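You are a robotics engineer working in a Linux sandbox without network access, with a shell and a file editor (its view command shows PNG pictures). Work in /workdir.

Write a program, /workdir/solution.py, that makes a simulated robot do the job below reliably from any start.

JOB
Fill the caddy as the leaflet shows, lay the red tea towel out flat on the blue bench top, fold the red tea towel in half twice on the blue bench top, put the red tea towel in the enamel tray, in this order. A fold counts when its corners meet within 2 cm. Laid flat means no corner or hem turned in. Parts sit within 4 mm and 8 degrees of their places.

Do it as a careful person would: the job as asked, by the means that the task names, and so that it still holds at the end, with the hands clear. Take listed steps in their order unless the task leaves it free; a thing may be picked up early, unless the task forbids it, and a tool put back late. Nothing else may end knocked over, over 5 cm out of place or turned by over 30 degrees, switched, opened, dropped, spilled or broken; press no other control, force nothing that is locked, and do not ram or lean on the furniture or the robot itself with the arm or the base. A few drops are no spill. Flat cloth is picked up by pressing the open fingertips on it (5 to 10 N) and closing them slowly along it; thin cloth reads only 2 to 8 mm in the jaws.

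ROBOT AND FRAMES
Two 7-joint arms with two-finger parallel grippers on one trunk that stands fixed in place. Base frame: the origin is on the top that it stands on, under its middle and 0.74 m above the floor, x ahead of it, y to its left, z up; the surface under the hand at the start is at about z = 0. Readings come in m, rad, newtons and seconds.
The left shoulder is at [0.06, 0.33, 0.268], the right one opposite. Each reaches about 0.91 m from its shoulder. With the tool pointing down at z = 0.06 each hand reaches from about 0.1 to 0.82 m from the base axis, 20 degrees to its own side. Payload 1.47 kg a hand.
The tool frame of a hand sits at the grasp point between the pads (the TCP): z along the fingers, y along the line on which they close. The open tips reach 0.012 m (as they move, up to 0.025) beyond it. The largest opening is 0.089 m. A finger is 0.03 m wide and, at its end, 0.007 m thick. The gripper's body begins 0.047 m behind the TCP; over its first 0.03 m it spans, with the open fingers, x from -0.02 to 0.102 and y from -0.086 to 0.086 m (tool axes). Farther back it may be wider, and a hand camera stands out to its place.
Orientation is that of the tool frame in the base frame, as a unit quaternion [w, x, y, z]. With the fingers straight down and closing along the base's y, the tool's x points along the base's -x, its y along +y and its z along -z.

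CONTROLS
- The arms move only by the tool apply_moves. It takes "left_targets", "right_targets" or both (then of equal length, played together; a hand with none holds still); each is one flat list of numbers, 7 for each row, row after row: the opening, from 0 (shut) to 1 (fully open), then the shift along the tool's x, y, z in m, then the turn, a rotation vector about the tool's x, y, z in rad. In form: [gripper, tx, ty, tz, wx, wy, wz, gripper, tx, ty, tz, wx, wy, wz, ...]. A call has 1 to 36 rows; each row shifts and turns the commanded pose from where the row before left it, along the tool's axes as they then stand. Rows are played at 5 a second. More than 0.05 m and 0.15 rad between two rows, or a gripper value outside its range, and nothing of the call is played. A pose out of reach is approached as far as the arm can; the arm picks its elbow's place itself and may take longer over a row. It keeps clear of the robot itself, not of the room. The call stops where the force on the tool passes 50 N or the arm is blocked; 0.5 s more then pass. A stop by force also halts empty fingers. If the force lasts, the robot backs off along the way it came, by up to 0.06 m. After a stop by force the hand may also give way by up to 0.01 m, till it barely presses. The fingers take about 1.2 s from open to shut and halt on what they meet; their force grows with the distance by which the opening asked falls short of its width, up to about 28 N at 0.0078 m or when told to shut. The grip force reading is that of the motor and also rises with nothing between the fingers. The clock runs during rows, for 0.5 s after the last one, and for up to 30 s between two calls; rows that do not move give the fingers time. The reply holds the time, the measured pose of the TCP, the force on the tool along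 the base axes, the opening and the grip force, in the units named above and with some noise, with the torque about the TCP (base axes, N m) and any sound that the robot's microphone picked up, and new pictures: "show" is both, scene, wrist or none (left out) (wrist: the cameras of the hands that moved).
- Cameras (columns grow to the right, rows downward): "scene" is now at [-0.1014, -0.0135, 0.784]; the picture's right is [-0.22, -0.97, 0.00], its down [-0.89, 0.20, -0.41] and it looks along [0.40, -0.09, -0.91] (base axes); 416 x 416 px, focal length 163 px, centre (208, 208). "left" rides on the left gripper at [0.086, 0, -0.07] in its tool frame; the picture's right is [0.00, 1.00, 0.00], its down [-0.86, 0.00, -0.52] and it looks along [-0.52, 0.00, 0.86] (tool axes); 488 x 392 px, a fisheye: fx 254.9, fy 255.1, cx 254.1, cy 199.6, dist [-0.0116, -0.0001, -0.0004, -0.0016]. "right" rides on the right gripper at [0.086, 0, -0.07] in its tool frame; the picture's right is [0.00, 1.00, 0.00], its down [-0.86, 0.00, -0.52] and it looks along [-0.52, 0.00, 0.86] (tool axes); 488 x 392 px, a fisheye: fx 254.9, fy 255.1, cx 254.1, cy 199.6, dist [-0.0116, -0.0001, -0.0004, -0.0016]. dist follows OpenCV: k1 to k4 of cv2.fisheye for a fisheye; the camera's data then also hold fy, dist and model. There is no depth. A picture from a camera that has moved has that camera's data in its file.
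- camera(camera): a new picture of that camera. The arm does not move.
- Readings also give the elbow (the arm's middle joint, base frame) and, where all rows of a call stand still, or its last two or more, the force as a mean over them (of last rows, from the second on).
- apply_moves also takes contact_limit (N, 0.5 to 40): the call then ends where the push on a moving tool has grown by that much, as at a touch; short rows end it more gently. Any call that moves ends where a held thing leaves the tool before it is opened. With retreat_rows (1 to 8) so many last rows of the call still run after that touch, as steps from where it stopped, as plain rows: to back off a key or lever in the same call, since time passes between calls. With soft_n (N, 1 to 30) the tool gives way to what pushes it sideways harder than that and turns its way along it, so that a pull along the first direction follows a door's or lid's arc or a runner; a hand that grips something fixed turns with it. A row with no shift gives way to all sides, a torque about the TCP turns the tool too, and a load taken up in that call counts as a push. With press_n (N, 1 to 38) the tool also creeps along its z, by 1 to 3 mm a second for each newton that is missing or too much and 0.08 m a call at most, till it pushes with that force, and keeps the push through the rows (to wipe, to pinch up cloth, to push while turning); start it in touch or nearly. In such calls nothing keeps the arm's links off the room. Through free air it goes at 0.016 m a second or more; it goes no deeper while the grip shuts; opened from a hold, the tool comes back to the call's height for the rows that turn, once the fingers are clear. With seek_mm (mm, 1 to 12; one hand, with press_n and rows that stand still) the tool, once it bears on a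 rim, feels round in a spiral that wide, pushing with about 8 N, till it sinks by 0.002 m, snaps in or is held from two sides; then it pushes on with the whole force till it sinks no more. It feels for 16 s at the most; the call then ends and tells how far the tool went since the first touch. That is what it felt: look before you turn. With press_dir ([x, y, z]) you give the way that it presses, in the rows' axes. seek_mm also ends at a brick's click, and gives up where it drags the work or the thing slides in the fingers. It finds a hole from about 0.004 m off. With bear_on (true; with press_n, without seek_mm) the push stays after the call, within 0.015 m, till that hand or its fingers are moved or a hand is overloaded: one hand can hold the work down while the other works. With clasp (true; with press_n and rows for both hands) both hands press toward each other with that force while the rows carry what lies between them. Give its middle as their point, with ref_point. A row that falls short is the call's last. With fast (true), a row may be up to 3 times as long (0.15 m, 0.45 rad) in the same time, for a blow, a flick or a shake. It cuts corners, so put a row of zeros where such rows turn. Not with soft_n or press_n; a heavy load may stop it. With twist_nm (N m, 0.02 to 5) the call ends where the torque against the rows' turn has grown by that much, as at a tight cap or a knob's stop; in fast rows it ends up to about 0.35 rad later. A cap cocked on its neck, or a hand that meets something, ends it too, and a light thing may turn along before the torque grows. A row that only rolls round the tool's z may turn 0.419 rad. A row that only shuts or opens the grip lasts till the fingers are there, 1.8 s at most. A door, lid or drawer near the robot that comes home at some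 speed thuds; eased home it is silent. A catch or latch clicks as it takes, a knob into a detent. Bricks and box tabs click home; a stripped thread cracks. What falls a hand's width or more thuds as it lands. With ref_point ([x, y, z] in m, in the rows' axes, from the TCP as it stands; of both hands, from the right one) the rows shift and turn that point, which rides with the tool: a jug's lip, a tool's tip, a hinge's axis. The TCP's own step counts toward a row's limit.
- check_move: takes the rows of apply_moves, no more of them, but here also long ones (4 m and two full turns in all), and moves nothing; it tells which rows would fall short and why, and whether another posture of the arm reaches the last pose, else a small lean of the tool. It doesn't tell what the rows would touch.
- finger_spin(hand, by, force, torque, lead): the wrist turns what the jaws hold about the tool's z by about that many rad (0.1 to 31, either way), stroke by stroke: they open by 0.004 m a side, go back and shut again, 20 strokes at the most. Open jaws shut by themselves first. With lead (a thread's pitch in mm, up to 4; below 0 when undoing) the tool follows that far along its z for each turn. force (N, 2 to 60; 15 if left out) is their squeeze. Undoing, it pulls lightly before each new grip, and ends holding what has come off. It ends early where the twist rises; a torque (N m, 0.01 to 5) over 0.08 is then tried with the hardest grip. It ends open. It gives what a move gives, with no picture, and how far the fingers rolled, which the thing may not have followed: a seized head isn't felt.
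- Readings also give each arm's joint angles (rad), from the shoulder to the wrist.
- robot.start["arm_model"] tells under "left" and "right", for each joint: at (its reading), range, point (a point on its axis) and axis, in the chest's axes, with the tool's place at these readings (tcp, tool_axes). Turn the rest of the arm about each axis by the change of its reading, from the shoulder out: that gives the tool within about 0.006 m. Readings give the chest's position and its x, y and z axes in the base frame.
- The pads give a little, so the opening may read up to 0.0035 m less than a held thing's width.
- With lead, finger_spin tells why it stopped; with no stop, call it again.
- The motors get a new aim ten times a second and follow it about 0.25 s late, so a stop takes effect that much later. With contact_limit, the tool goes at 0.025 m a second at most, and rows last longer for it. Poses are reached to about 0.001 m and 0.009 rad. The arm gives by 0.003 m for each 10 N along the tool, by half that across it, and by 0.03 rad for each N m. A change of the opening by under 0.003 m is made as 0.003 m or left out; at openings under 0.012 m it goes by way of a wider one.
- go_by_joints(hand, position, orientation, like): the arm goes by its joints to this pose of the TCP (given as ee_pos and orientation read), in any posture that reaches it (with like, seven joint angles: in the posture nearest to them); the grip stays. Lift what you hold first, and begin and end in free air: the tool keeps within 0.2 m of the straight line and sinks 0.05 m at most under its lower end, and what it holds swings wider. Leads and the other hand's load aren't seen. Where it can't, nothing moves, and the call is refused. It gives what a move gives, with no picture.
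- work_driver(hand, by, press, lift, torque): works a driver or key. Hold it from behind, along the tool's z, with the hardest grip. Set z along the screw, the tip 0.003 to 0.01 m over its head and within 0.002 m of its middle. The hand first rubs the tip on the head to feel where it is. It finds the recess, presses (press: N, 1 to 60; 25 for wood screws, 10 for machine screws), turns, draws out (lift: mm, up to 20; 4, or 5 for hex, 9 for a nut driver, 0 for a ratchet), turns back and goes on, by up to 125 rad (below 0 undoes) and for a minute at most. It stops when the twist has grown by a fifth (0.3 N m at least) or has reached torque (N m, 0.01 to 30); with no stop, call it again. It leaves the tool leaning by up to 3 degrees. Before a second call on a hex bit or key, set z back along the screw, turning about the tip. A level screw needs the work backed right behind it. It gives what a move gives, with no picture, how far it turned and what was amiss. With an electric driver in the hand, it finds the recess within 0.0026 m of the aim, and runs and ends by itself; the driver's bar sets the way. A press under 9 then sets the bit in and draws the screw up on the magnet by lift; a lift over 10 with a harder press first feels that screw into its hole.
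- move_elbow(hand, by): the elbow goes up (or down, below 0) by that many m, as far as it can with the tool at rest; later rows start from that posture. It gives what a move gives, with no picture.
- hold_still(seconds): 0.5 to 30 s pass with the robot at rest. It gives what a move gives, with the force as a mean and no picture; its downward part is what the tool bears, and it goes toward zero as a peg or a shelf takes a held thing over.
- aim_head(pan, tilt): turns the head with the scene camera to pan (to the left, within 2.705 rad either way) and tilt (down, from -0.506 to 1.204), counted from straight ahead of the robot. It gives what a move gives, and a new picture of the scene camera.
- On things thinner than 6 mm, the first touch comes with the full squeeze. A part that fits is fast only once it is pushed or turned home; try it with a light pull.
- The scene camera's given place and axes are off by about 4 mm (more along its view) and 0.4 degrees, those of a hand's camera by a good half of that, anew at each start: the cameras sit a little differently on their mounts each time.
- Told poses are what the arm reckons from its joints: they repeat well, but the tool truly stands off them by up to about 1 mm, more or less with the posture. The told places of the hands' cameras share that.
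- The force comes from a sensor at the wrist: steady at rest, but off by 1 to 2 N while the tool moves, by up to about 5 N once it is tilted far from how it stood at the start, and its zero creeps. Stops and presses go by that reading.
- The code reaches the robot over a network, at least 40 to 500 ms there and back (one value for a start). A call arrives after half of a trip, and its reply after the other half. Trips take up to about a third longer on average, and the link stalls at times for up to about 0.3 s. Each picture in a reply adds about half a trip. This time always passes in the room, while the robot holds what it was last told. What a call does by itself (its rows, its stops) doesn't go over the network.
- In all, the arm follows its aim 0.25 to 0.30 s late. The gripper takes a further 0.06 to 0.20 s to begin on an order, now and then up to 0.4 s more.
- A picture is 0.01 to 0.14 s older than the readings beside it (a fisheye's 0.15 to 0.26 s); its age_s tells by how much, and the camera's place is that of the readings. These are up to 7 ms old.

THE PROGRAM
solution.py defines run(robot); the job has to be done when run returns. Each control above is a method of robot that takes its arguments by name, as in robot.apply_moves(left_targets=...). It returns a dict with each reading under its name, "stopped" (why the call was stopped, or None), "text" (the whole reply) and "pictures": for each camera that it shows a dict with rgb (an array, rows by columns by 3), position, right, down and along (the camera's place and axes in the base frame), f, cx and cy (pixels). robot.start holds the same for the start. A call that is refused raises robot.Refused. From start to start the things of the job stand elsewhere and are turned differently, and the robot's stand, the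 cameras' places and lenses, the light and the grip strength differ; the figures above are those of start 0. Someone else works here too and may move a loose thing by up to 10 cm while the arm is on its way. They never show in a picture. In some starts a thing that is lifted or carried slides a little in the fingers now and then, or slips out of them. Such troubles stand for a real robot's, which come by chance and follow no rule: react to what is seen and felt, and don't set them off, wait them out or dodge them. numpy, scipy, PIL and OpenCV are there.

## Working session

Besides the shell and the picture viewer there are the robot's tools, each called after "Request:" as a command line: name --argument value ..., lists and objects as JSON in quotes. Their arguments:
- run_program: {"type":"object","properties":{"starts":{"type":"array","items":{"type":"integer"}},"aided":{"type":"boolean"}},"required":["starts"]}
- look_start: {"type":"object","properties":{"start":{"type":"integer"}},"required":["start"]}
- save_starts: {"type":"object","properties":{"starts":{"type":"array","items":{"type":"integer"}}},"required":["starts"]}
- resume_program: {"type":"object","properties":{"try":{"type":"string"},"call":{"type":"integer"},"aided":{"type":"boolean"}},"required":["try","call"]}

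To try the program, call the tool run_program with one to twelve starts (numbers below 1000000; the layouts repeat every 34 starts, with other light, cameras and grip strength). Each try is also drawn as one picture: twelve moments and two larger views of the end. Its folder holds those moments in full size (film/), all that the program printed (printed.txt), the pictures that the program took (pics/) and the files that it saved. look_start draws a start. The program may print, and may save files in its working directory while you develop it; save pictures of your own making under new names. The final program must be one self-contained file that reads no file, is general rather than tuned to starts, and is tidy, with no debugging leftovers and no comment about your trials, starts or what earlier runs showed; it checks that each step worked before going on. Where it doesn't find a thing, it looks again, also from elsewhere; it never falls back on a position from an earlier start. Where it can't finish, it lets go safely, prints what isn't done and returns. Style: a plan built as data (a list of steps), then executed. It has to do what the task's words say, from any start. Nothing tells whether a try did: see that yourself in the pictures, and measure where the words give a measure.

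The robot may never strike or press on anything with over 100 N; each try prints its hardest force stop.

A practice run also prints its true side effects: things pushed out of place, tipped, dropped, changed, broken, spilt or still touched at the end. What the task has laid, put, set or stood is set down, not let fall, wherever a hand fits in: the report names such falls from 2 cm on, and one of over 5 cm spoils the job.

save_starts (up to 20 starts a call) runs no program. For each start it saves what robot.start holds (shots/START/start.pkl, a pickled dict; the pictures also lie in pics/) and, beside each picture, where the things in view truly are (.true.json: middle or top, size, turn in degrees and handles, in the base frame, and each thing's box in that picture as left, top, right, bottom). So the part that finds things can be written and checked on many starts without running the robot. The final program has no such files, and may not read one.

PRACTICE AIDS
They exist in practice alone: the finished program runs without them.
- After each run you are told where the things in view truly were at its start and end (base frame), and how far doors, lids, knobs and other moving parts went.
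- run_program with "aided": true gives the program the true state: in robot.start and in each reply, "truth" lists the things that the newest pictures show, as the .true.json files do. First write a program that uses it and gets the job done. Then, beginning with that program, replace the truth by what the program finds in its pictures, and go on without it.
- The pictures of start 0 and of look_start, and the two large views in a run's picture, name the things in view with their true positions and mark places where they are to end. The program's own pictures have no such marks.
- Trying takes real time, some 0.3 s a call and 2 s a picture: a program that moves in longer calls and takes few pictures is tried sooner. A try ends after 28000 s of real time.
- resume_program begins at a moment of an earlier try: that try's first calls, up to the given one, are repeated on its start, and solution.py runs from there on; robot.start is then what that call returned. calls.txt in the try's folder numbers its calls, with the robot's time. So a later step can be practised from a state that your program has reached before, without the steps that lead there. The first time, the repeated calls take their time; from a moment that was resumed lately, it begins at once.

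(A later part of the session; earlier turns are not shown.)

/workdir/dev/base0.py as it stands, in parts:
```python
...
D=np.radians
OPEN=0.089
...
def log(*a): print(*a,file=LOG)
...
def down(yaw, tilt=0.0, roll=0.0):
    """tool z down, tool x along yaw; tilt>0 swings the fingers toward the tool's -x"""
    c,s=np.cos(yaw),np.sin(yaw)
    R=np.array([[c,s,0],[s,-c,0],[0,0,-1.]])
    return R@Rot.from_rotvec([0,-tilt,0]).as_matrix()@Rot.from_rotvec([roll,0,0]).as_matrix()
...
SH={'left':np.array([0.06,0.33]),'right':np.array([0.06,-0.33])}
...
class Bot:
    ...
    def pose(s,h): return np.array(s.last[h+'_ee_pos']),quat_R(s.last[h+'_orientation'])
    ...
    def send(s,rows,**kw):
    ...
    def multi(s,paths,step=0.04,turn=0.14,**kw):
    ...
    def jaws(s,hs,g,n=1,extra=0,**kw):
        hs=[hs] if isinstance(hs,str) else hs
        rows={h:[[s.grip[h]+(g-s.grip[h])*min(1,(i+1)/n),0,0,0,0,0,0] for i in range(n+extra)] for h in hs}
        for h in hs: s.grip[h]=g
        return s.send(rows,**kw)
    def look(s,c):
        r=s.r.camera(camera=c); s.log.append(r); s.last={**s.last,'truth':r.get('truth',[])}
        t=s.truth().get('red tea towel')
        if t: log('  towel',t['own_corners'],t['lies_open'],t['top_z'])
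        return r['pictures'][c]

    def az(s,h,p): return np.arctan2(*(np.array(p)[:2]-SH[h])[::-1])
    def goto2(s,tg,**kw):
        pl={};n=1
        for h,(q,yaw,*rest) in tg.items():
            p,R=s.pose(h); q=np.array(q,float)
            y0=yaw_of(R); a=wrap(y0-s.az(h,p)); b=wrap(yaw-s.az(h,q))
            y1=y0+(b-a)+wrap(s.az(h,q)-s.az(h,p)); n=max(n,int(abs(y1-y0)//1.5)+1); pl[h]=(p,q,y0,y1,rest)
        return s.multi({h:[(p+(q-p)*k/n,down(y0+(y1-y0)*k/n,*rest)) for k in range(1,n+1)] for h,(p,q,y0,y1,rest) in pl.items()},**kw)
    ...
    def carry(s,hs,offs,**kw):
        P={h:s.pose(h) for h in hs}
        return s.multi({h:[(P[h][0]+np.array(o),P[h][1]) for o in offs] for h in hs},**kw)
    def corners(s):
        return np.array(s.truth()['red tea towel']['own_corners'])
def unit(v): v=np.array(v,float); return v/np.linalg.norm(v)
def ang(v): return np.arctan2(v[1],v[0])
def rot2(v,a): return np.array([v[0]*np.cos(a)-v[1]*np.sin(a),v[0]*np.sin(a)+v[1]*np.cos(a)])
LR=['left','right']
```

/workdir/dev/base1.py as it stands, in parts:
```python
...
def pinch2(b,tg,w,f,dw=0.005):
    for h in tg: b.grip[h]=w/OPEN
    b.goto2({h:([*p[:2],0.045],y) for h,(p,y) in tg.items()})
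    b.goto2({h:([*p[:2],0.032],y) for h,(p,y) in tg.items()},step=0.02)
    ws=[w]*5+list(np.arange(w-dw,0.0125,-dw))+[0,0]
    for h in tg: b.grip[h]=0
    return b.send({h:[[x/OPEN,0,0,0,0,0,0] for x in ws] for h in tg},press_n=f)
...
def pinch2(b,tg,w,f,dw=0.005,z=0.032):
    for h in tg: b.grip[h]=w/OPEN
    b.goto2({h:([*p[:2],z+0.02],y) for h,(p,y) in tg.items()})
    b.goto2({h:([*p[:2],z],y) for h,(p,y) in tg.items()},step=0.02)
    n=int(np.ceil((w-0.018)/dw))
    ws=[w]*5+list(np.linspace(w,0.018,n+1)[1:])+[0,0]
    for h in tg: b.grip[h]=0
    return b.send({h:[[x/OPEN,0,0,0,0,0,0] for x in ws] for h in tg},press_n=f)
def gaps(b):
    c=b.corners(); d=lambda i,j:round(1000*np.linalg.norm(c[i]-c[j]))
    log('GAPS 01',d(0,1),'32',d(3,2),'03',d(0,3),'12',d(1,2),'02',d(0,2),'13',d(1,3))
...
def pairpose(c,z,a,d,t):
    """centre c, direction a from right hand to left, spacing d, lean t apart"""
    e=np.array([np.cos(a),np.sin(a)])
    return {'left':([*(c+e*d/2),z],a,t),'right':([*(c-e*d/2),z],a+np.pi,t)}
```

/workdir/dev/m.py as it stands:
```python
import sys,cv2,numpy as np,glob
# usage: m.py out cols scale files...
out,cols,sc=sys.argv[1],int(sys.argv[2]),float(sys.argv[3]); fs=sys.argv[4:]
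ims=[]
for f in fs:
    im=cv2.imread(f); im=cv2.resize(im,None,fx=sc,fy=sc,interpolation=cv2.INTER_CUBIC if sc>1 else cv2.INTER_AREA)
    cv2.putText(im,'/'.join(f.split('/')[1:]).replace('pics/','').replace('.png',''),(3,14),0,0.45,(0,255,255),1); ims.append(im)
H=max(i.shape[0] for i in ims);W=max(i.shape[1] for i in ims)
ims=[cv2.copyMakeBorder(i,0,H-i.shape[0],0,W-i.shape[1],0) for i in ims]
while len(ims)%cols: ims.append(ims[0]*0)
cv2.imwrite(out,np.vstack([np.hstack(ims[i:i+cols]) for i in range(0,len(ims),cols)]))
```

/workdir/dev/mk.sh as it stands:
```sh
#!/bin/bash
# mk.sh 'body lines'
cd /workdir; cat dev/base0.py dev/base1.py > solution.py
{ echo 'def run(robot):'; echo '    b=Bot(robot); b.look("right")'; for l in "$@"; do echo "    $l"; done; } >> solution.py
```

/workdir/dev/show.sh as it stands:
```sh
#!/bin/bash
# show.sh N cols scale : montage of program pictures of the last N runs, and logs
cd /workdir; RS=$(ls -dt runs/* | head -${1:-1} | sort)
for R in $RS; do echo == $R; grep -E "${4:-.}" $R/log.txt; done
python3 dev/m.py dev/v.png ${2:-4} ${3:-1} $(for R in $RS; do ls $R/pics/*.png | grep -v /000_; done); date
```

```bash
cd /workdir; R=$(ls -dt runs/* | head -1); grep -A6 CASE $R/log.txt | grep -v towel | cut -c1-260;  python3 dev/m.py dev/v.png 4 1 $(ls $R/pics/*scene.png | grep -v /000)
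```

```text
CASE [0.38, -0.17] 90 0
  left at [0.3795, -0.0594, 0.1003] F [0.0, 0.0, 0.7] w 0.04 0.0 t 74.2 elb [0.16 0.24 0.53]
  right at [0.379, -0.2793, 0.1008] F [0.0, 0.1, 0.1] w 0.04 0.1 t 74.2 elb [ 0.02 -0.28  0.56]
  >> stopped in row 17 (left hand): the arm was blocked (hand on the other arm); the commanded pose is now the measured one
  left at [0.3829, -0.1171, 0.0969] F [0.4, 0.4, 0.1] w 0.04 0.1 t 78.0 elb [0.18 0.22 0.52]
  right at [0.3821, -0.2206, 0.0974] F [0.2, -0.5, 0.0] w 0.04 0.0 t 78.0 elb [ 0.04 -0.28  0.56]
D 0.10350429942760832
--
CASE [0.38, -0.17] 90 15
  left at [0.3802, -0.0602, 0.1001] F [0.4, 0.1, 0.3] w 0.04 0.0 t 80.9 elb [0.15 0.26 0.54]
  right at [0.3802, -0.28, 0.0999] F [-0.1, -0.2, 0.0] w 0.04 0.1 t 80.9 elb [ 0.04 -0.3   0.56]
  left at [0.3833, -0.1423, 0.0995] F [-2.3, 20.0, 2.7] w 0.04 0.0 t 85.3 elb [0.18 0.23 0.52]
  right at [0.3819, -0.1973, 0.0998] F [2.2, -19.9, -2.7] w 0.04 0.0 t 85.3 elb [ 0.04 -0.3   0.56]
D 0.055018633207305316
--
CASE [0.38, -0.12] 0 0
  >> stopped in row 21 (left hand): the force on the tool passed its limit at 57 N (the readings are from after the stop) (hand on the other arm); the commanded pose is now the measured one
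  left at [0.426, -0.0865, 0.098] F [0.4, 0.5, 0.3] w 0.04 0.0 t 91.5 elb [0.2  0.24 0.52]
  right at [0.3295, -0.2038, 0.0991] F [0.4, -0.4, 0.3] w 0.04 0.0 t 91.5 elb [ 0.01 -0.33  0.56]
  >> stopped in row 6 (right hand): the force on the tool passed its limit at 53 N (the readings are from after the stop) (hand on the other arm); the commanded pose is now the measured one
  left at [0.4141, -0.0811, 0.0983] F [0.7, 0.9, 0.5] w 0.04 0.0 t 93.1 elb [0.19 0.25 0.52]
  right at [0.3418, -0.2013, 0.0943] F [0.3, -0.8, 0.3] w 0.04 0.2 t 93.1 elb [ 0.04 -0.33  0.56]
--
CASE [0.38, -0.12] 0 15
  left at [0.4897, -0.1202, 0.1006] F [0.0, -0.3, 0.6] w 0.04 0.1 t 97.8 elb [0.28 0.2  0.42]
  right at [0.2707, -0.1195, 0.1] F [-0.2, 0.1, -0.5] w 0.04 0.0 t 97.8 elb [-0.03 -0.37  0.55]
  left at [0.4107, -0.1166, 0.1007] F [17.2, -3.2, -2.5] w 0.04 0.0 t 101.9 elb [0.25 0.22 0.47]
  right at [0.3546, -0.1181, 0.1015] F [-17.4, 3.3, 2.6] w 0.04 0.0 t 101.9 elb [ 0.03 -0.33  0.56]
D 0.05612575166534519
--
CASE [0.38, -0.28] 20 0
  left at [0.4832, -0.2425, 0.0978] F [0.3, 0.0, 0.6] w 0.04 0.2 t 113.3 elb [0.24 0.11 0.35]
  right at [0.2756, -0.3173, 0.0998] F [-0.1, 0.1, 0.0] w 0.04 0.1 t 113.3 elb [-0.11 -0.19  0.47]
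  >> right hand out of reach, approached as far as the arm can: row 15 (row 15: the arm would meet the other arm; short by 0.004 m and 0.0 rad)
  left at [0.4319, -0.2586, 0.0977] F [19.6, 3.0, -3.3] w 0.04 0.2 t 117.1 elb [0.23 0.12 0.38]
  right at [0.3339, -0.2959, 0.0975] F [-19.7, -2.8, 3.6] w 0.04 0.0 t 117.1 elb [-0.04 -0.2   0.51]
D 0.10485861910210341
--
CASE [0.38, -0.28] 20 15
  >> left hand out of reach, approached as far as the arm can: row 3 (row 3: the arm is stretched; short by 0.005 m and 0.087 rad)
  >> right hand out of reach, approached as far as the arm can: row 3 (row 3: the arm would meet the robot's body; short by 0.003 m and 0.105 rad)
  left at [0.4761, -0.2446, 0.1006] F [0.2, -0.1, 0.2] w 0.04 0.0 t 119.7 elb [0.25 0.1  0.31]
  right at [0.2787, -0.3169, 0.1024] F [-0.1, 0.2, -0.2] w 0.04 0.1 t 119.7 elb [-0.14 -0.24  0.47]
  left at [0.4098, -0.2655, 0.0995] F [16.5, 1.8, -2.4] w 0.04 0.1 t 123.9 elb [0.25 0.12 0.36]
  right at [0.3562, -0.2883, 0.099] F [-16.9, -1.7, 2.5] w 0.04 0.0 t 123.9 elb [-0.06 -0.27  0.54]
--
CASE [0.38, -0.28] 0 0
  >> left hand out of reach, approached as far as the arm can: row 21 (row 21: the arm is stretched; short by 0.003 m and 0.017 rad)
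  >> left hand out of reach, approached as far as the arm can: row 4 (row 4: the arm is stretched; short by 0.003 m and 0.0 rad)
  left at [0.4676, -0.2642, 0.1012] F [0.4, 0.2, 0.4] w 0.04 0.1 t 131.5 elb [0.23 0.09 0.31]
  right at [0.2929, -0.2916, 0.1008] F [0.0, 0.2, 0.0] w 0.04 0.1 t 131.5 elb [-0.07 -0.37  0.53]
  >> left hand out of reach, approached as far as the arm can: row 14 (row 14: the arm would meet the other arm; short by 0.003 m and 0.0 rad)
  >> right hand out of reach, approached as far as the arm can: row 14 (row 14: the arm would meet the other arm; short by 0.003 m and 0.122 rad)
--
CASE [0.38, -0.28] 0 15
  >> left hand out of reach, approached as far as the arm can: row 1 (row 1: the arm is stretched; short by 0.009 m and 0.052 rad)
  left at [0.4447, -0.2775, 0.0998] F [0.1, 0.1, 0.3] w 0.04 0.1 t 137.8 elb [0.22 0.08 0.29]
  right at [0.3018, -0.2815, 0.1017] F [-0.2, 0.0, -0.2] w 0.04 0.1 t 137.8 elb [-0.05 -0.44  0.52]
  >> left hand out of reach, approached as far as the arm can: row 3 (row 3: the arm is stretched; short by 0.003 m and 0.017 rad)
  left at [0.4363, -0.2772, 0.0998] F [0.4, -0.5, 0.6] w 0.04 0.1 t 139.0 elb [0.22 0.08 0.29]
  right at [0.3156, -0.2805, 0.101] F [-0.3, 0.2, -0.2] w 0.04 0.0 t 139.0 elb [-0.05 -0.44  0.52]
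```

View /workdir/dev/v.png

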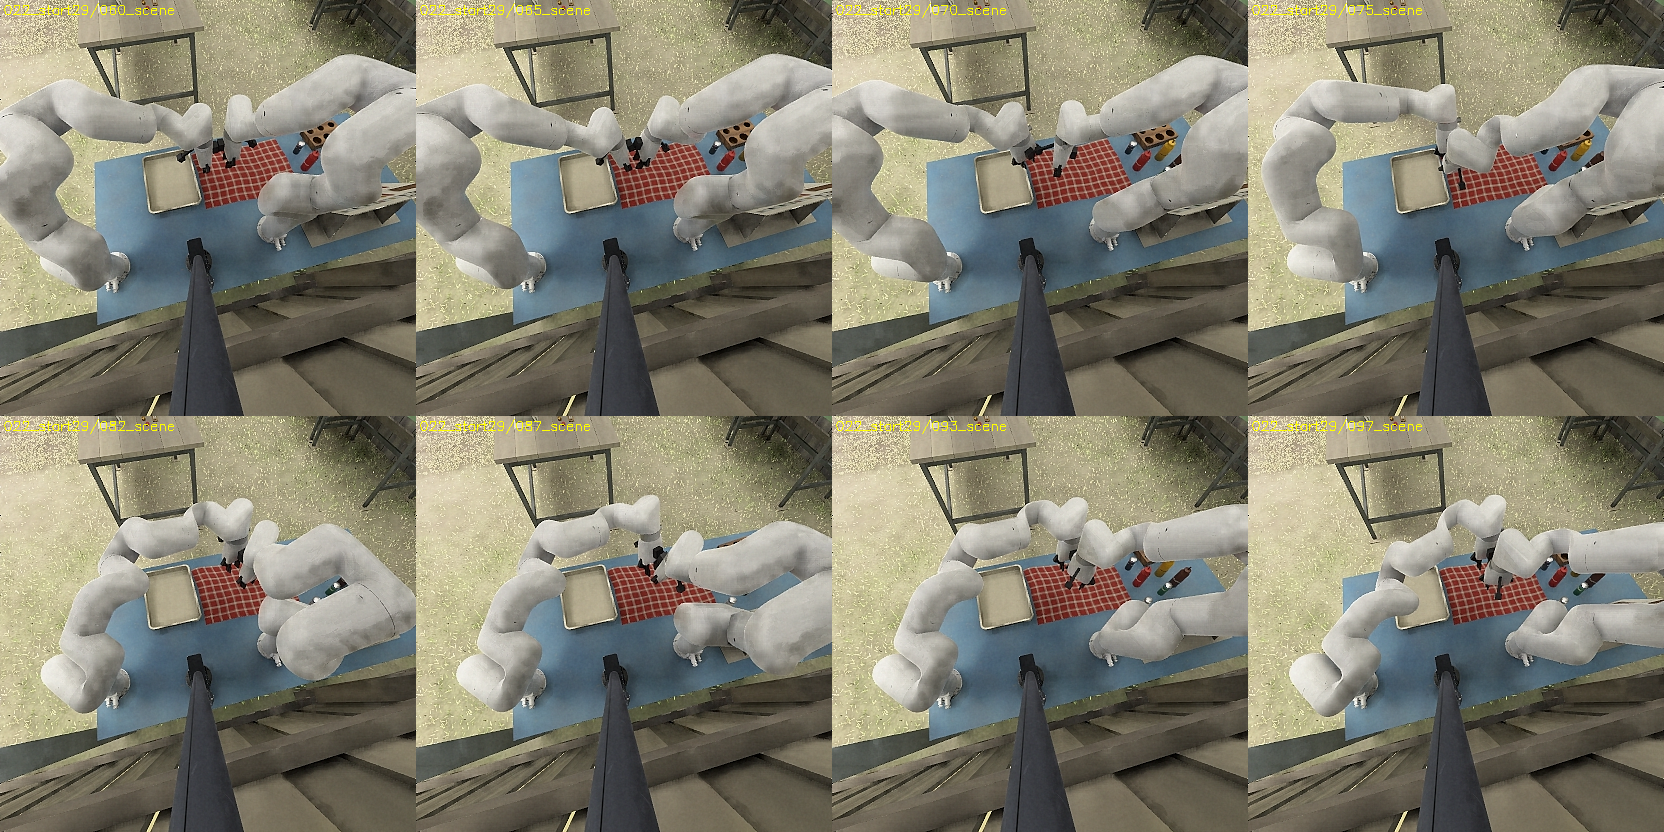

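```bash
cd /workdir; cat >> dev/base1.py <<'E'
def under1(b,w=0.038,f=10,g=0.026,xl=0.5,ins=0.022,rel=0.034,ahead=0.04):
    c=b.corners()[:,:2]
    u=unit(c[0]+c[1]-c[2]-c[3]); v=rot2(u,np.pi/2)
    G={'left':c[0]-ins*u+g*v,'right':c[3]+ins*u+g*v}
    Y={'left':ang(-u),'right':ang(u)}
    b.goto2({h:([*G[h],0.12],Y[h]) for h in LR})
    todo=list(LR)
    for k in range(3):
        pinch2(b,{h:(G[h],Y[h]) for h in todo},w+0.003*k,f)
        b.carry(todo,[[0,0,0.012]]); b.look('right')
        log('STAT',[b.last[h+'_gripper_width'] for h in LR])
        todo=[h for h in todo if b.last[h+'_gripper_width']<0.001]
        if not todo: break
    def path(pts,step): b.multi({h:[([x,G[h][1],z],down(Y[h])) for x,z in pts] for h in LR},step=step)
    L=0.31-g-w/2
    path([(G['left'][0]-0.08,0.2),(xl,0.026+L+0.02)],0.025); b.look('scene')
    path([(xl-0.03,0.026+L-0.015),(xl-0.1,0.026+L-0.07),(xl-0.19,0.026+L-0.14)],0.015); b.look('right')
    c=b.corners()[:,:2]
    E={'left':c[1]-ins*u+ahead*v,'right':c[2]+ins*u+ahead*v}
    S={h:b.pose(h)[0] for h in LR}
    b.multi({h:[([*(S[h][:2]+(E[h]-S[h][:2])*t),z],down(Y[h])) for t,z in((0.35,S[h][2]-0.04),(0.8,0.06),(1,rel))] for h in LR},step=0.015)
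    b.look('right')
    b.jaws(LR,0.055/OPEN,extra=1); b.look('right')
    b.carry(LR,[[0.0,0,0.08]],step=0.02)
    b.goto2({'left':([0.4,0.25,0.2],D(-30))})
    b.goto2({'right':([0.42,-0.3,0.2],D(0),D(0))})
    b.look('right'); gaps(b)
E
dev/mk.sh "under1(b)"
```

```text
(no output)
```

Request:
resume_program --try "runs/016_start29" --call 41 --aided true

```text
start 29: the program ran to its end; ended at 108 s after 19 calls; force stops 0; side effects: none; picture: runs/023_start29/film.png
truly, at the start (base frame, m): sauce caddy middle [0.47, -0.767, 0.017], turned 97.0 degrees; tomato sauce bottle middle [0.312, -0.599, 0.065], turned 175.0 degrees; mustard bottle middle [0.34, -0.731, 0.065], turned 67.0 degrees; relish bottle middle [0.268, -0.766, 0.065], turned -162.0 degrees; salt pot middle [0.19, -0.567, 0.035], turned 131.0 degrees; pepper pot middle [0.412, -0.597, 0.035], turned -53.0 degrees; herb pot middle [0.237, -0.688, 0.035], turned -180.0 degrees; red tea towel middle [0.381, -0.293, 0.003], its own corners [[0.452, -0.25, 0.002], [0.188, -0.098, 0.004], [0.37, -0.319, 0.002], [0.569, -0.489, 0.004]], 72% lying open; blue bench top top [0.24, -0.3, 0.0], turned 90.0 degrees; towel tray top [0.395, 0.045, 0.004], turned 90.0 degrees; enamel tray middle [0.395, 0.045, 0.015], turned 90.0 degrees; leaflet middle [0.049, -0.667, 0.133], turned 92.0 degrees
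truly, at the end (base frame, m): sauce caddy middle [0.47, -0.767, 0.017], turned 97.0 degrees; tomato sauce bottle middle [0.312, -0.599, 0.065], turned 175.0 degrees; mustard bottle middle [0.34, -0.731, 0.065], turned 67.0 degrees; relish bottle middle [0.268, -0.766, 0.065], turned -162.0 degrees; salt pot middle [0.19, -0.567, 0.035], turned 131.0 degrees; pepper pot middle [0.412, -0.597, 0.035], turned -53.0 degrees; herb pot middle [0.237, -0.688, 0.035], turned -180.0 degrees; red tea towel middle [0.416, -0.319, 0.004], its own corners [[0.478, -0.092, 0.01], [0.495, -0.087, 0.001], [0.499, -0.54, 0.001], [0.485, -0.531, 0.003]], 52% lying open; blue bench top top [0.24, -0.3, 0.0], turned 90.0 degrees; towel tray top [0.395, 0.045, 0.004], turned 90.0 degrees; enamel tray middle [0.395, 0.045, 0.015], turned 90.0 degrees
```

```bash
cd /workdir; dev/show.sh 1 4 0.9 'towel|>>|STAT|GAPS'
```

```text
== runs/023_start29
  towel [[0.529, -0.076, 0.001], [0.219, -0.081, 0.001], [0.212, -0.533, 0.001], [0.523, -0.529, 0.001]] 0.97 0.006
  towel [[0.504, -0.076, 0.003], [0.236, -0.082, 0.001], [0.223, -0.539, 0.001], [0.513, -0.521, 0.001]] 0.93 0.018
STAT [0.0022, 0.003]
  towel [[0.501, -0.076, 0.284], [0.522, -0.088, 0.015], [0.511, -0.537, 0.02], [0.516, -0.521, 0.278]] 0.17 0.299
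  towel [[0.31, -0.077, 0.123], [0.497, -0.089, 0.001], [0.498, -0.537, 0.001], [0.326, -0.521, 0.118]] 0.63 0.139
  towel [[0.458, -0.09, 0.009], [0.495, -0.086, 0.001], [0.499, -0.539, 0.001], [0.473, -0.529, 0.003]] 0.51 0.026
  towel [[0.478, -0.092, 0.01], [0.495, -0.087, 0.001], [0.499, -0.54, 0.001], [0.485, -0.531, 0.003]] 0.52 0.029
  towel [[0.478, -0.092, 0.01], [0.495, -0.087, 0.001], [0.499, -0.54, 0.001], [0.485, -0.531, 0.003]] 0.52 0.029
GAPS 01 20 32 17 03 439 12 453 02 449 13 444
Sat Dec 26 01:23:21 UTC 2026
```

View /workdir/dev/v.png

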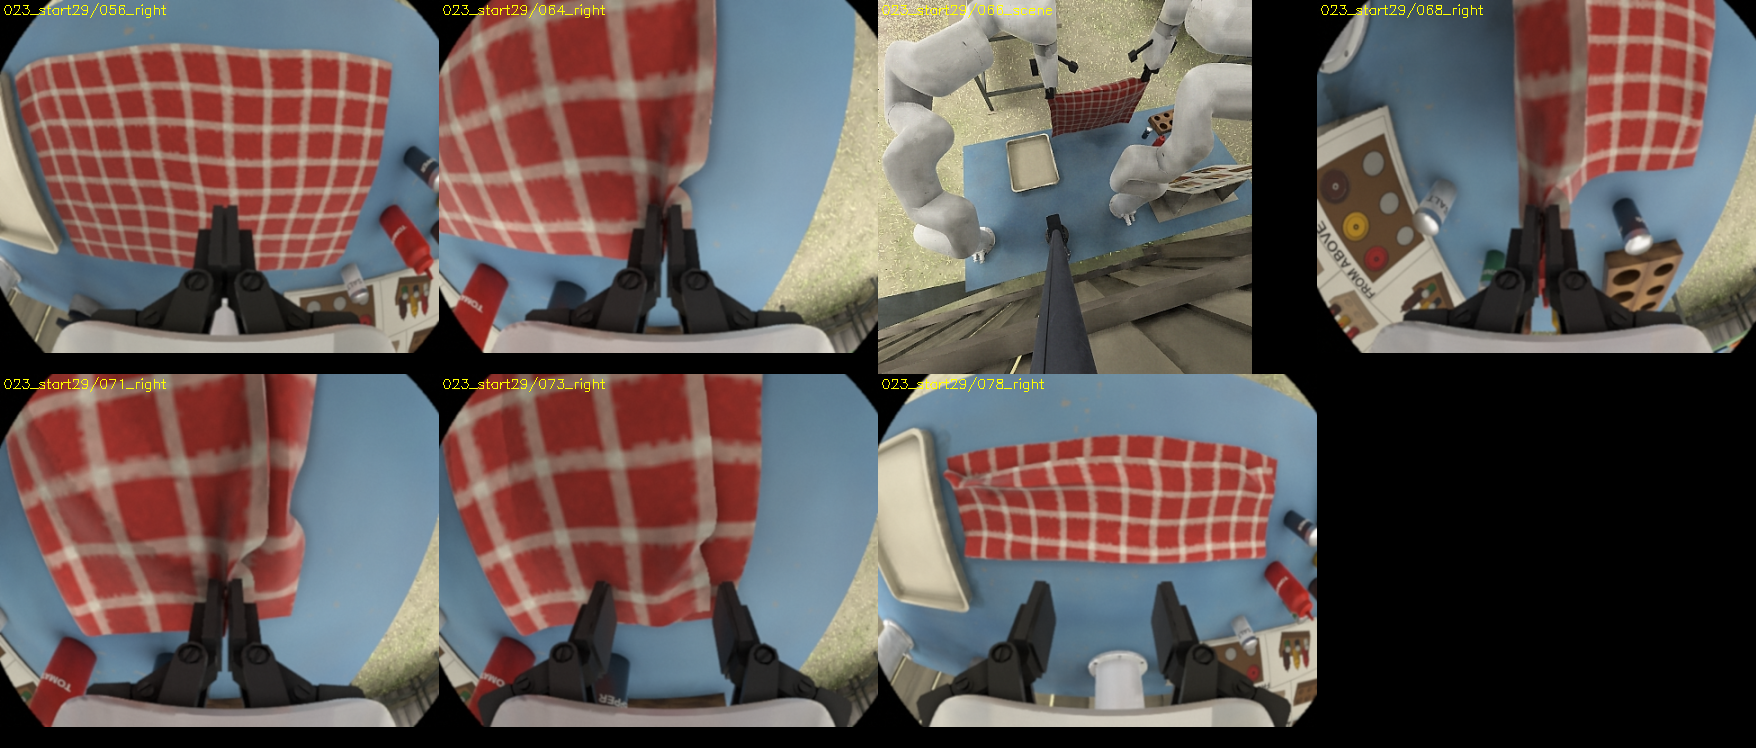

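```bash
cd /workdir; cat >> dev/base1.py <<'E'
def smooth_release(b,d,f=3,w=0.045,hs=LR):
    rows={}
    for h in hs:
        R=b.pose(h)[1]; ws=[0,0,0,0]+list(np.linspace(0.015,w,6))+[w]; pw=0; rows[h]=[]
        for x in ws:
            rows[h].append([x/OPEN,*(R.T@np.array([*(d*(x-pw)/2),0])),0,0,0]); pw=x
        b.grip[h]=w/OPEN
    b.send(rows,press_n=f)
    b.carry(hs,[[0,0,0.08]],step=0.02)
def grab(b,G,Y,w,f,need,z=0.032):
    todo=list(G)
    for k in range(3):
        pinch2(b,{h:(G[h],Y[h]) for h in todo},w+0.003*k,f,z=z)
        b.carry(todo,[[0,0,0.012]]); b.look('right')
        log('STAT',[b.last[h+'_gripper_width'] for h in G])
        todo=[h for h in todo if b.last[h+'_gripper_width']<need]
        if not todo: break
def under1(b,w=0.038,f=10,g=0.026,xl=0.5,ins=0.022,ahead=0.036):
    c=b.corners()[:,:2]
    u=unit(c[0]+c[1]-c[2]-c[3]); v=rot2(u,np.pi/2)
    G={'left':c[0]-ins*u+g*v,'right':c[3]+ins*u+g*v}
    Y={'left':ang(-u),'right':ang(u)}
    b.goto2({h:([*G[h],0.12],Y[h]) for h in LR})
    grab(b,G,Y,w,f,0.001)
    def path(pts,step): b.multi({h:[([x,G[h][1],z],down(Y[h])) for x,z in pts] for h in LR},step=step)
    L=0.31-g-w/2
    path([(G['left'][0]-0.08,0.2),(xl,0.026+L+0.02)],0.025)
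    path([(xl-0.03,0.026+L-0.015),(xl-0.1,0.026+L-0.07),(xl-0.19,0.026+L-0.14)],0.015); b.look('right')
    c=b.corners()[:,:2]
    E={'left':c[1]-ins*u+ahead*v,'right':c[2]+ins*u+ahead*v}
    S={h:b.pose(h)[0] for h in LR}
    b.multi({h:[([*(S[h][:2]+(E[h]-S[h][:2])*t),z],down(Y[h])) for t,z in((0.35,S[h][2]-0.04),(0.8,0.06),(1,0.034))] for h in LR},step=0.015)
    b.look('right')
    smooth_release(b,-v)
    b.goto2({'left':([0.4,0.1,0.2],D(-30))})
    b.goto2({'right':([0.42,-0.3,0.2],D(0),D(0))})
    b.look('right'); gaps(b)
def pair(b,pts,step=0.025,turn=0.14,d=0.122,t=D(4)):
    P=[pairpose(np.array(p[:2]),p[2],p[3],d,t) for p in pts]
    b.multi({h:[(q[h][0],down(q[h][1],t)) for q in P] for h in LR},step=step,turn=turn)
def under2(b,w=0.045,f=12,g=0.03,xl=0.28,yc=-0.19,ahead=0.04):
    c=b.corners()[:,:2]
    u=unit(c[0]+c[1]-c[2]-c[3]); v=rot2(u,np.pi/2); a=ang(-v)
    m=(c[0]+c[1])/2+0.075*v-g*u
    b.goto2({'left':([0.5,0.1,0.15],a)}); b.goto2({'right':([0.36,-0.33,0.15],a+np.pi)})
    b.goto2(pairpose(m,0.1,a,0.16,0))
    P=pairpose(m,0.1,a,0.122,0)
    grab(b,{h:np.array(P[h][0][:2]) for h in LR},{h:P[h][1] for h in LR},w,f,0.0035,z=0.036)
    L=0.45-g-w/2; Z=0.026+L
    pair(b,[(m[0],m[1]-0.1,0.2,a),(m[0]-0.03,yc,Z+0.025,D(45)),(xl-0.01,yc,Z+0.025,D(90))],turn=0.08); b.look('scene')
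    pair(b,[(xl+0.02,yc,Z-0.015,D(90)),(xl+0.09,yc,Z-0.07,D(90)),(xl+0.25,yc,Z-0.21,D(90))],step=0.015); b.look('right'); b.look('scene')
    c=b.corners()[:,:2]; e=(c[2]+c[3])/2+[ahead,0.075*0]; 
    x0=xl+0.25; z0=Z-0.21; ye=e[1]-0.075
    pair(b,[(x0+(e[0]-x0)*t,yc+(ye-yc)*t,z,D(90)) for t,z in((0.35,z0-0.06),(0.85,0.065),(1,0.038))],step=0.015); b.look('right')
    smooth_release(b,np.array([-1.,0]),w=0.05)
    b.goto2({'left':([0.4,0.15,0.2],D(90))})
    b.goto2({'right':([0.42,yc,0.16],D(0),D(0))})
    b.look('right'); gaps(b)
E
dev/mk.sh "under1(b)" "under2(b)"
```

```text
(no output)
```

Request:
resume_program --try "runs/016_start29" --call 41 --aided true

```text
start 29: the program ran to its end; ended at 152 s after 38 calls; force stops 0; side effects: none; picture: runs/024_start29/film.png
truly, at the start (base frame, m): sauce caddy middle [0.47, -0.767, 0.017], turned 97.0 degrees; tomato sauce bottle middle [0.312, -0.599, 0.065], turned 175.0 degrees; mustard bottle middle [0.34, -0.731, 0.065], turned 67.0 degrees; relish bottle middle [0.268, -0.766, 0.065], turned -162.0 degrees; salt pot middle [0.19, -0.567, 0.035], turned 131.0 degrees; pepper pot middle [0.412, -0.597, 0.035], turned -53.0 degrees; herb pot middle [0.237, -0.688, 0.035], turned -180.0 degrees; red tea towel middle [0.381, -0.293, 0.003], its own corners [[0.452, -0.25, 0.002], [0.188, -0.098, 0.004], [0.37, -0.319, 0.002], [0.569, -0.489, 0.004]], 72% lying open; blue bench top top [0.24, -0.3, 0.0], turned 90.0 degrees; towel tray top [0.395, 0.045, 0.004], turned 90.0 degrees; enamel tray middle [0.395, 0.045, 0.015], turned 90.0 degrees; leaflet middle [0.049, -0.667, 0.133], turned 92.0 degrees
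truly, at the end (base frame, m): sauce caddy middle [0.47, -0.767, 0.017], turned 97.0 degrees; tomato sauce bottle middle [0.312, -0.599, 0.065], turned 175.0 degrees; mustard bottle middle [0.34, -0.731, 0.065], turned 67.0 degrees; relish bottle middle [0.268, -0.766, 0.065], turned -162.0 degrees; red tea towel middle [0.386, -0.192, 0.019], its own corners [[0.386, -0.091, 0.013], [0.37, -0.145, 0.03], [0.374, -0.134, 0.001], [0.367, -0.135, 0.002]], 17% lying open; blue bench top top [0.24, -0.3, 0.0], turned 90.0 degrees; towel tray top [0.395, 0.045, 0.004], turned 90.0 degrees; enamel tray middle [0.395, 0.045, 0.015], turned 90.0 degrees
```

```bash
cd /workdir; dev/show.sh 1 5 0.78 'towel|>>|STAT|GAPS|elb \[-0.[01]' | cut -c1-200
```

```text
== runs/024_start29
  towel [[0.529, -0.076, 0.001], [0.219, -0.081, 0.001], [0.212, -0.533, 0.001], [0.523, -0.529, 0.001]] 0.97 0.006
  towel [[0.504, -0.076, 0.003], [0.236, -0.082, 0.001], [0.223, -0.539, 0.001], [0.513, -0.521, 0.001]] 0.93 0.018
STAT [0.0022, 0.003]
  right at [0.3103, -0.5073, 0.1509] F [-0.1, 0.7, -0.1] w 0.003 6.4 t 93.5 elb [-0.02 -0.29  0.55]
  towel [[0.311, -0.077, 0.123], [0.476, -0.084, 0.004], [0.497, -0.534, 0.001], [0.326, -0.521, 0.118]] 0.61 0.139
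  towel [[0.441, -0.085, 0.008], [0.476, -0.084, 0.004], [0.501, -0.537, 0.001], [0.477, -0.526, 0.004]] 0.51 0.023
  towel [[0.471, -0.089, 0.003], [0.476, -0.084, 0.001], [0.502, -0.537, 0.001], [0.493, -0.528, 0.003]] 0.52 0.019
GAPS 01 7 32 13 03 440 12 454 02 449 13 444
  right at [0.3603, -0.3305, 0.1498] F [-0.2, 0.0, -0.2] w 0.0448 0.0 t 113.6 elb [-0.02 -0.2   0.52]
  towel [[0.478, -0.117, 0.004], [0.468, -0.102, 0.001], [0.486, -0.518, 0.001], [0.477, -0.509, 0.003]] 0.47 0.03
STAT [0.0041, 0.0081]
  >> left hand out of reach, approached as far as the arm can: row 17 (row 17: the arm is stretched; short by 0.009 m and 0.017 rad)
  towel [[0.434, -0.15, 0.366], [0.423, -0.151, 0.35], [0.46, -0.207, 0.001], [0.452, -0.206, 0.003]] 0.11 0.401
  >> right hand out of reach, approached as far as the arm can: row 18 (row 18: the arm would meet the robot's body; short by 0.012 m and 0.0 rad)
  >> the right upper arm leant on something, up to 40 N
  towel [[0.402, -0.116, 0.297], [0.398, -0.124, 0.281], [0.374, -0.134, 0.001], [0.367, -0.136, 0.003]] 0.12 0.333
  towel [[0.402, -0.116, 0.297], [0.398, -0.124, 0.281], [0.374, -0.134, 0.001], [0.367, -0.136, 0.003]] 0.12 0.333
  >> right hand out of reach, approached as far as the arm can: row 1 (row 1: the arm would meet the robot's body; short by 0.015 m and 0.0 rad)
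  towel [[0.408, -0.117, 0.286], [0.404, -0.126, 0.27], [0.374, -0.134, 0.001], [0.367, -0.136, 0.003]] 0.13 0.333
  >> right hand out of reach, approached as far as the arm can: row 2 (row 2: the arm would meet the robot's body; short by 0.021 m and 0.14 rad)
  towel [[0.386, -0.091, 0.013], [0.37, -0.145, 0.03], [0.374, -0.134, 0.001], [0.367, -0.135, 0.002]] 0.17 0.095
GAPS 01 59 32 7 03 49 12 31 02 46 13 30
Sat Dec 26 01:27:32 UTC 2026
```

View /workdir/dev/v.png

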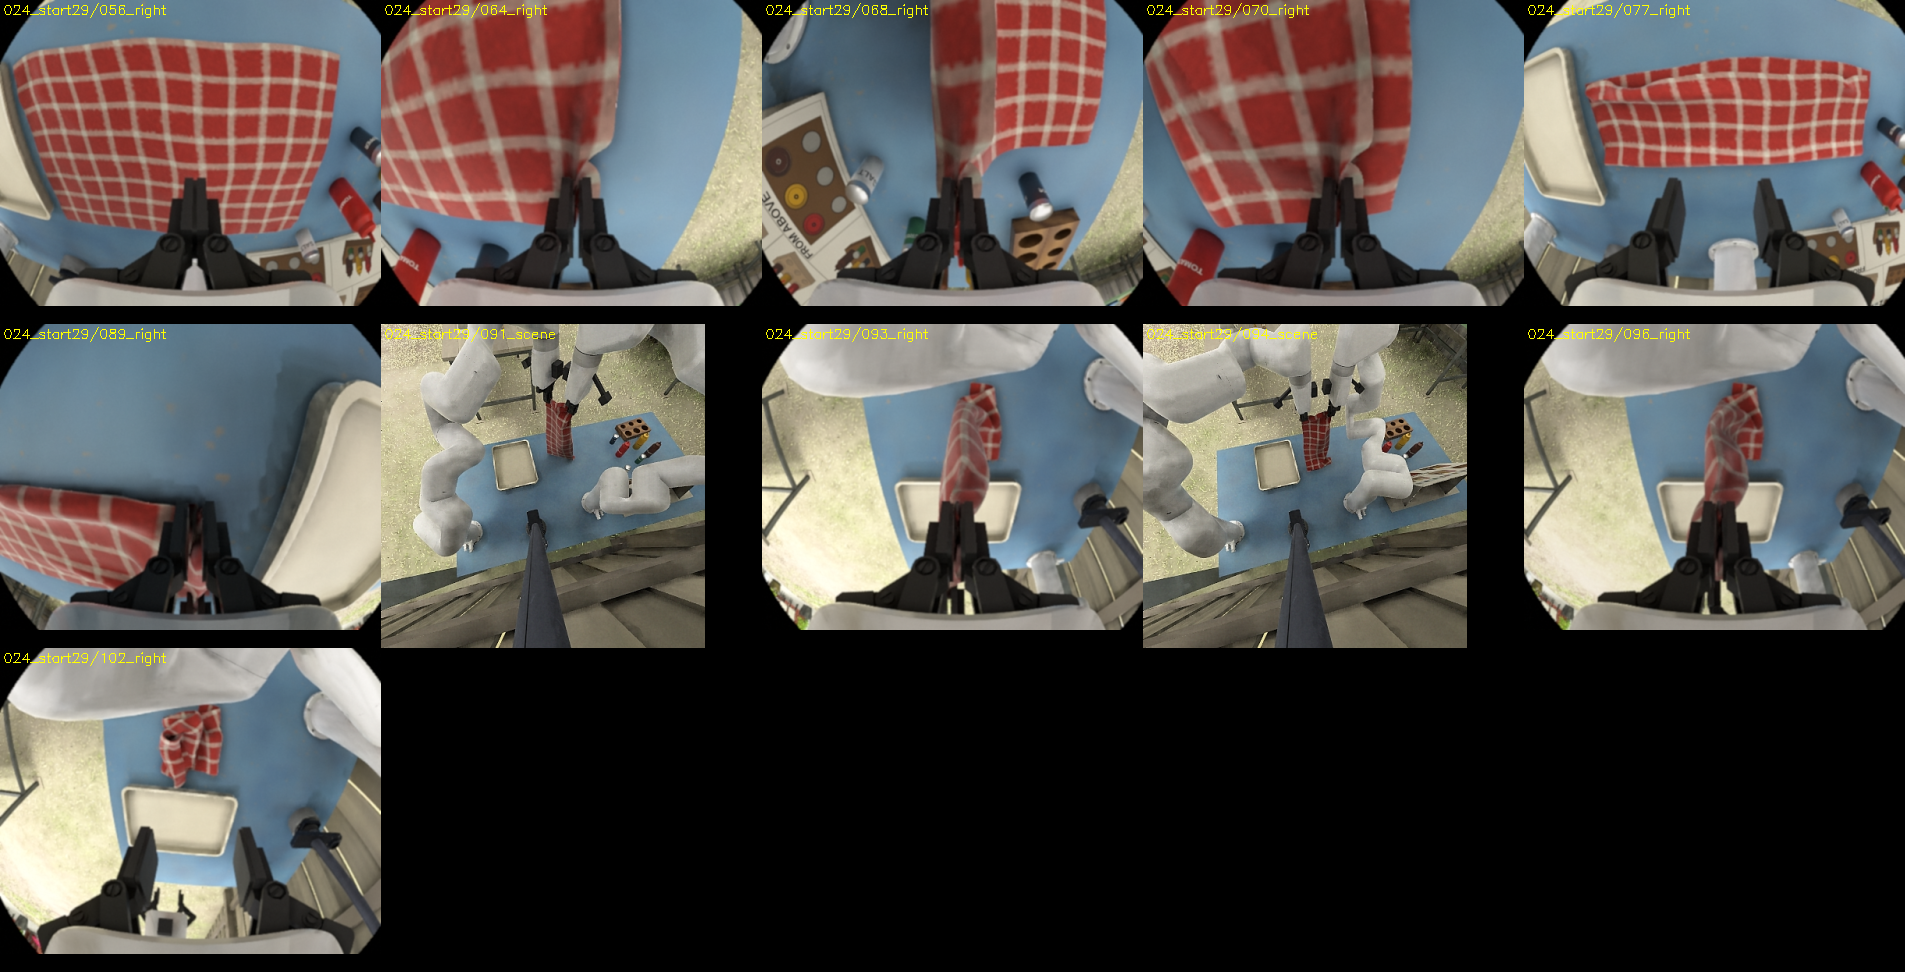

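```bash
cd /workdir; cat >> dev/base1.py <<'E'
def jl(b,h,tag=''):
    e=np.array(b.last[h+'_elbow']); p=b.pose(h)[0]; a=b.az(h,p); r=e[:2]-SH[h]
    log('J',tag,h,np.round(p,2),'j',np.round(np.degrees(b.last[h+'_joint angles'])).astype(int),'elb',np.round(e,2),'side %.2f'%(r@[-np.sin(a),np.cos(a)]))
E
dev/mk.sh "h='right'; jl(b,h,'start'); p,R=b.pose(h); b.go(h,([p[0],p[1],0.38],R)); jl(b,h)" \
"b.goto2({'left':([0.4,0.3,0.2],0)}); jl(b,'left')" \
"b.goto2({h:([0.35,-0.6,0.36],D(-45))}); jl(b,h); b.goto2({h:([0.45,-0.3,0.2],0)}); jl(b,h)" \
"for y in (60,120,160,60,0,-60,-120,-160,0): b.goto2({h:([0.45,-0.3,0.2],D(y))}); jl(b,h,y)" \
"b.goto2({h:([0.45,-0.3,0.2],D(140))}); jl(b,h); b.last=robot.hold_still(seconds=3); jl(b,h,'still'); b.send({h:[[1]+[0]*6]*15}); jl(b,h,'rows')" \
"b.last=robot.move_elbow(hand=h,by=0.1); jl(b,h,'elbow up'); log(b.last['text'][:200]); b.send({h:[[1]+[0]*6]*15}); jl(b,h,'rows')" \
"for q in ([0.45,-0.1,0.1],[0.3,-0.1,0.1],[0.3,-0.1,0.45],[0.45,-0.3,0.2]): b.goto2({h:(q,D(140))}); jl(b,h)" \
"b.goto2({h:([0.45,-0.3,0.2],0)}); jl(b,h)" \
"for q in ([0.3,-0.1,0.1],[0.22,-0.1,0.05],[0.3,-0.1,0.3],[0.33,-0.25,0.45],[0.33,-0.36,0.45],[0.5,-0.36,0.2],[0.3,-0.36,0.05]): b.goto2({h:(q,0)}); jl(b,h)" \
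"b.goto2({h:([0.45,-0.4,0.2],0)}); h='left'" \
"for y in (0,90,0,-90,-180,-90): b.goto2({h:([0.45,-0.1,0.2],D(y))}); jl(b,h,y)" \
"for q in ([0.3,-0.1,0.45],[0.52,-0.1,0.22],[0.3,-0.1,0.05]): b.goto2({h:(q,D(-90))}); jl(b,h)"
```

```text
(no output)
```

Request:
run_program --starts '[29]' --aided true

```text
start 29: the program ran to its end; ended at 106 s after 41 calls; force stops 0; side effects: none; picture: runs/025_start29/film.png
truly, at the start (base frame, m): sauce caddy middle [0.47, -0.767, 0.017], turned 97.0 degrees; tomato sauce bottle middle [0.312, -0.599, 0.065], turned 175.0 degrees; mustard bottle middle [0.34, -0.731, 0.065], turned 67.0 degrees; relish bottle middle [0.268, -0.766, 0.065], turned -162.0 degrees; salt pot middle [0.19, -0.567, 0.035], turned 131.0 degrees; pepper pot middle [0.412, -0.597, 0.035], turned -53.0 degrees; herb pot middle [0.237, -0.688, 0.035], turned -180.0 degrees; red tea towel middle [0.381, -0.293, 0.003], its own corners [[0.452, -0.25, 0.002], [0.188, -0.098, 0.004], [0.37, -0.319, 0.002], [0.569, -0.489, 0.004]], 72% lying open; blue bench top top [0.24, -0.3, 0.0], turned 90.0 degrees; towel tray top [0.395, 0.045, 0.004], turned 90.0 degrees; enamel tray middle [0.395, 0.045, 0.015], turned 90.0 degrees; leaflet middle [0.049, -0.667, 0.133], turned 92.0 degrees
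truly, at the end (base frame, m): sauce caddy middle [0.47, -0.767, 0.017], turned 97.0 degrees; tomato sauce bottle middle [0.312, -0.599, 0.065], turned 175.0 degrees; mustard bottle middle [0.34, -0.731, 0.065], turned 67.0 degrees; relish bottle middle [0.268, -0.766, 0.065], turned -162.0 degrees; pepper pot middle [0.412, -0.597, 0.035], turned -53.0 degrees; herb pot middle [0.237, -0.688, 0.035], turned -180.0 degrees; red tea towel middle [0.381, -0.293, 0.003], its own corners [[0.452, -0.25, 0.002], [0.188, -0.098, 0.004], [0.37, -0.319, 0.002], [0.569, -0.489, 0.004]], 72% lying open; blue bench top top [0.24, -0.3, 0.0], turned 90.0 degrees; towel tray top [0.395, 0.045, 0.004], turned 90.0 degrees; enamel tray middle [0.395, 0.045, 0.015], turned 90.0 degrees
```

```bash
cd /workdir; R=$(ls -dt runs/* | head -1); grep -E '^J|>>' $R/log.txt | cut -c1-200
```

```text
J start right [ 0.07 -0.73  0.36] j [-88 -15  -1 111   0  84  92] elb [ 0.06 -0.31  0.56] side -0.00
J  right [ 0.07 -0.73  0.38] j [-87 -14  -1 107   0  87  92] elb [ 0.06 -0.31  0.57] side -0.00
J  left [0.4 0.3 0.2] j [  8 -23  -3 145  -1  58   6] elb [-0.01  0.34  0.56] side 0.01
J  right [ 0.35 -0.6   0.36] j [-53 -16   9 111   2  84  -1] elb [ 0.05 -0.3   0.56] side 0.01
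J  right [ 0.45 -0.3   0.2 ] j [-30 -16  33 135  10  58  -4] elb [ 0.04 -0.29  0.56] side 0.04
J 60 right [ 0.45 -0.3   0.2 ] j [-23 -14  27 135   7  58 -61] elb [ 0.04 -0.3   0.56] side 0.03
J 120 right [ 0.45 -0.3   0.2 ] j [ -15  -14   18  135    5   58 -120] elb [ 0.04 -0.31  0.56] side 0.02
J 160 right [ 0.45 -0.3   0.2 ] j [ -10  -14   13  136    4   58 -158] elb [ 0.04 -0.32  0.56] side 0.02
J 60 right [ 0.45 -0.3   0.2 ] j [-22 -15  25 136   7  58 -62] elb [ 0.04 -0.3   0.56] side 0.03
J 0 right [ 0.45 -0.3   0.2 ] j [-31 -16  34 136  10  58  -4] elb [ 0.04 -0.28  0.56] side 0.05
J -60 right [ 0.45 -0.3   0.2 ] j [-41 -18  43 135  14  59  53] elb [ 0.04 -0.27  0.56] side 0.06
J -120 right [ 0.45 -0.3   0.2 ] j [-52 -22  52 135  20  61 108] elb [ 0.04 -0.24  0.55] side 0.09
J -160 right [ 0.45 -0.3   0.2 ] j [-60 -27  59 134  26  63 143] elb [ 0.04 -0.21  0.54] side 0.12
J 0 right [ 0.45 -0.3   0.2 ] j [-30 -16  33 136  10  58  -4] elb [ 0.04 -0.29  0.56] side 0.05
J  right [ 0.45 -0.3   0.2 ] j [ -12  -14   16  136    4   58 -139] elb [ 0.04 -0.31  0.56] side 0.02
J still right [ 0.45 -0.3   0.2 ] j [ -12  -14   16  136    4   58 -139] elb [ 0.04 -0.31  0.56] side 0.02
J rows right [ 0.45 -0.3   0.2 ] j [ -12  -14   16  136    4   58 -139] elb [ 0.04 -0.31  0.56] side 0.02
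J elbow up right [ 0.45 -0.3   0.2 ] j [ -12  -14   16  136    4   58 -139] elb [ 0.04 -0.31  0.56] side 0.02
J rows right [ 0.45 -0.3   0.2 ] j [ -12  -14   16  136    4   58 -139] elb [ 0.04 -0.31  0.56] side 0.02
J  right [ 0.45 -0.1   0.1 ] j [   1    9   30  131   -6   42 -105] elb [ 0.15 -0.3   0.55] side -0.02
J  right [ 0.3 -0.1  0.1] j [   7  -17   38  154   16   41 -108] elb [ 0.01 -0.3   0.56] side 0.05
J  right [ 0.3  -0.1   0.45] j [   8  -27   24  103   11  102 -109] elb [-0.03 -0.32  0.55] side 0.07
J  right [ 0.45 -0.3   0.2 ] j [  -1  -13    5  136    2   58 -137] elb [ 0.04 -0.33  0.56] side 0.01
J  right [ 0.45 -0.3   0.2 ] j [-18 -14  21 136   6  58   0] elb [ 0.04 -0.3   0.56] side 0.03
J  right [ 0.3 -0.1  0.1] j [ -1 -19  47 154  21  41  28] elb [-0.   -0.29  0.56] side 0.07
J  right [ 0.22 -0.1   0.05] j [ 11 -21  52 166  33  32  32] elb [-0.02 -0.3   0.55] side 0.08
J  right [ 0.3 -0.1  0.3] j [  4 -34  30 131  17  80  27] elb [-0.07 -0.31  0.54] side 0.10
J  right [ 0.33 -0.25  0.45] j [ -1 -33  10 109   6 103  10] elb [-0.06 -0.32  0.54] side 0.04
J  right [ 0.33 -0.36  0.45] j [ -3 -34  -2 110  -1 104  -5] elb [-0.06 -0.33  0.54] side -0.01
J  right [ 0.5  -0.36  0.2 ] j [ -2  -3  -2 125   0  58  -4] elb [ 0.1  -0.33  0.56] side -0.00
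J  right [ 0.3  -0.36  0.05] j [ -5 -23  -3 174  -3  28  -5] elb [-0.01 -0.33  0.56] side -0.01
J 0 left [ 0.45 -0.1   0.2 ] j [33 24 19 91 -8 66 53] elb [0.19 0.23 0.52] side 0.03
J 90 left [ 0.45 -0.1   0.2 ] j [ 43  23   5  92  -2  65 139] elb [0.17 0.22 0.52] side 0.01
J 0 left [ 0.45 -0.1   0.2 ] j [33 24 18 92 -8 66 52] elb [0.19 0.23 0.52] side 0.03
J -90 left [ 0.45 -0.1   0.2 ] j [ 22  25  31  92 -14  66 -34] elb [0.2  0.24 0.51] side 0.05
J -180 left [ 0.45 -0.1   0.2 ] j [  12   30   46   91  -22   69 -118] elb [0.23 0.26 0.5 ] side 0.07
J -90 left [ 0.45 -0.1   0.2 ] j [ 23  25  30  91 -14  67 -33] elb [0.2  0.24 0.51] side 0.05
J  left [ 0.3  -0.1   0.45] j [ 30  10  37  70  -6 102 -25] elb [0.12 0.26 0.55] side 0.02
J  left [ 0.52 -0.1   0.22] j [ 25  36  28  73 -16  76 -38] elb [0.24 0.22 0.48] side 0.04
J  left [ 0.3  -0.1   0.05] j [ 29  24  32 123 -20  39 -15] elb [0.18 0.23 0.52] side 0.06
```

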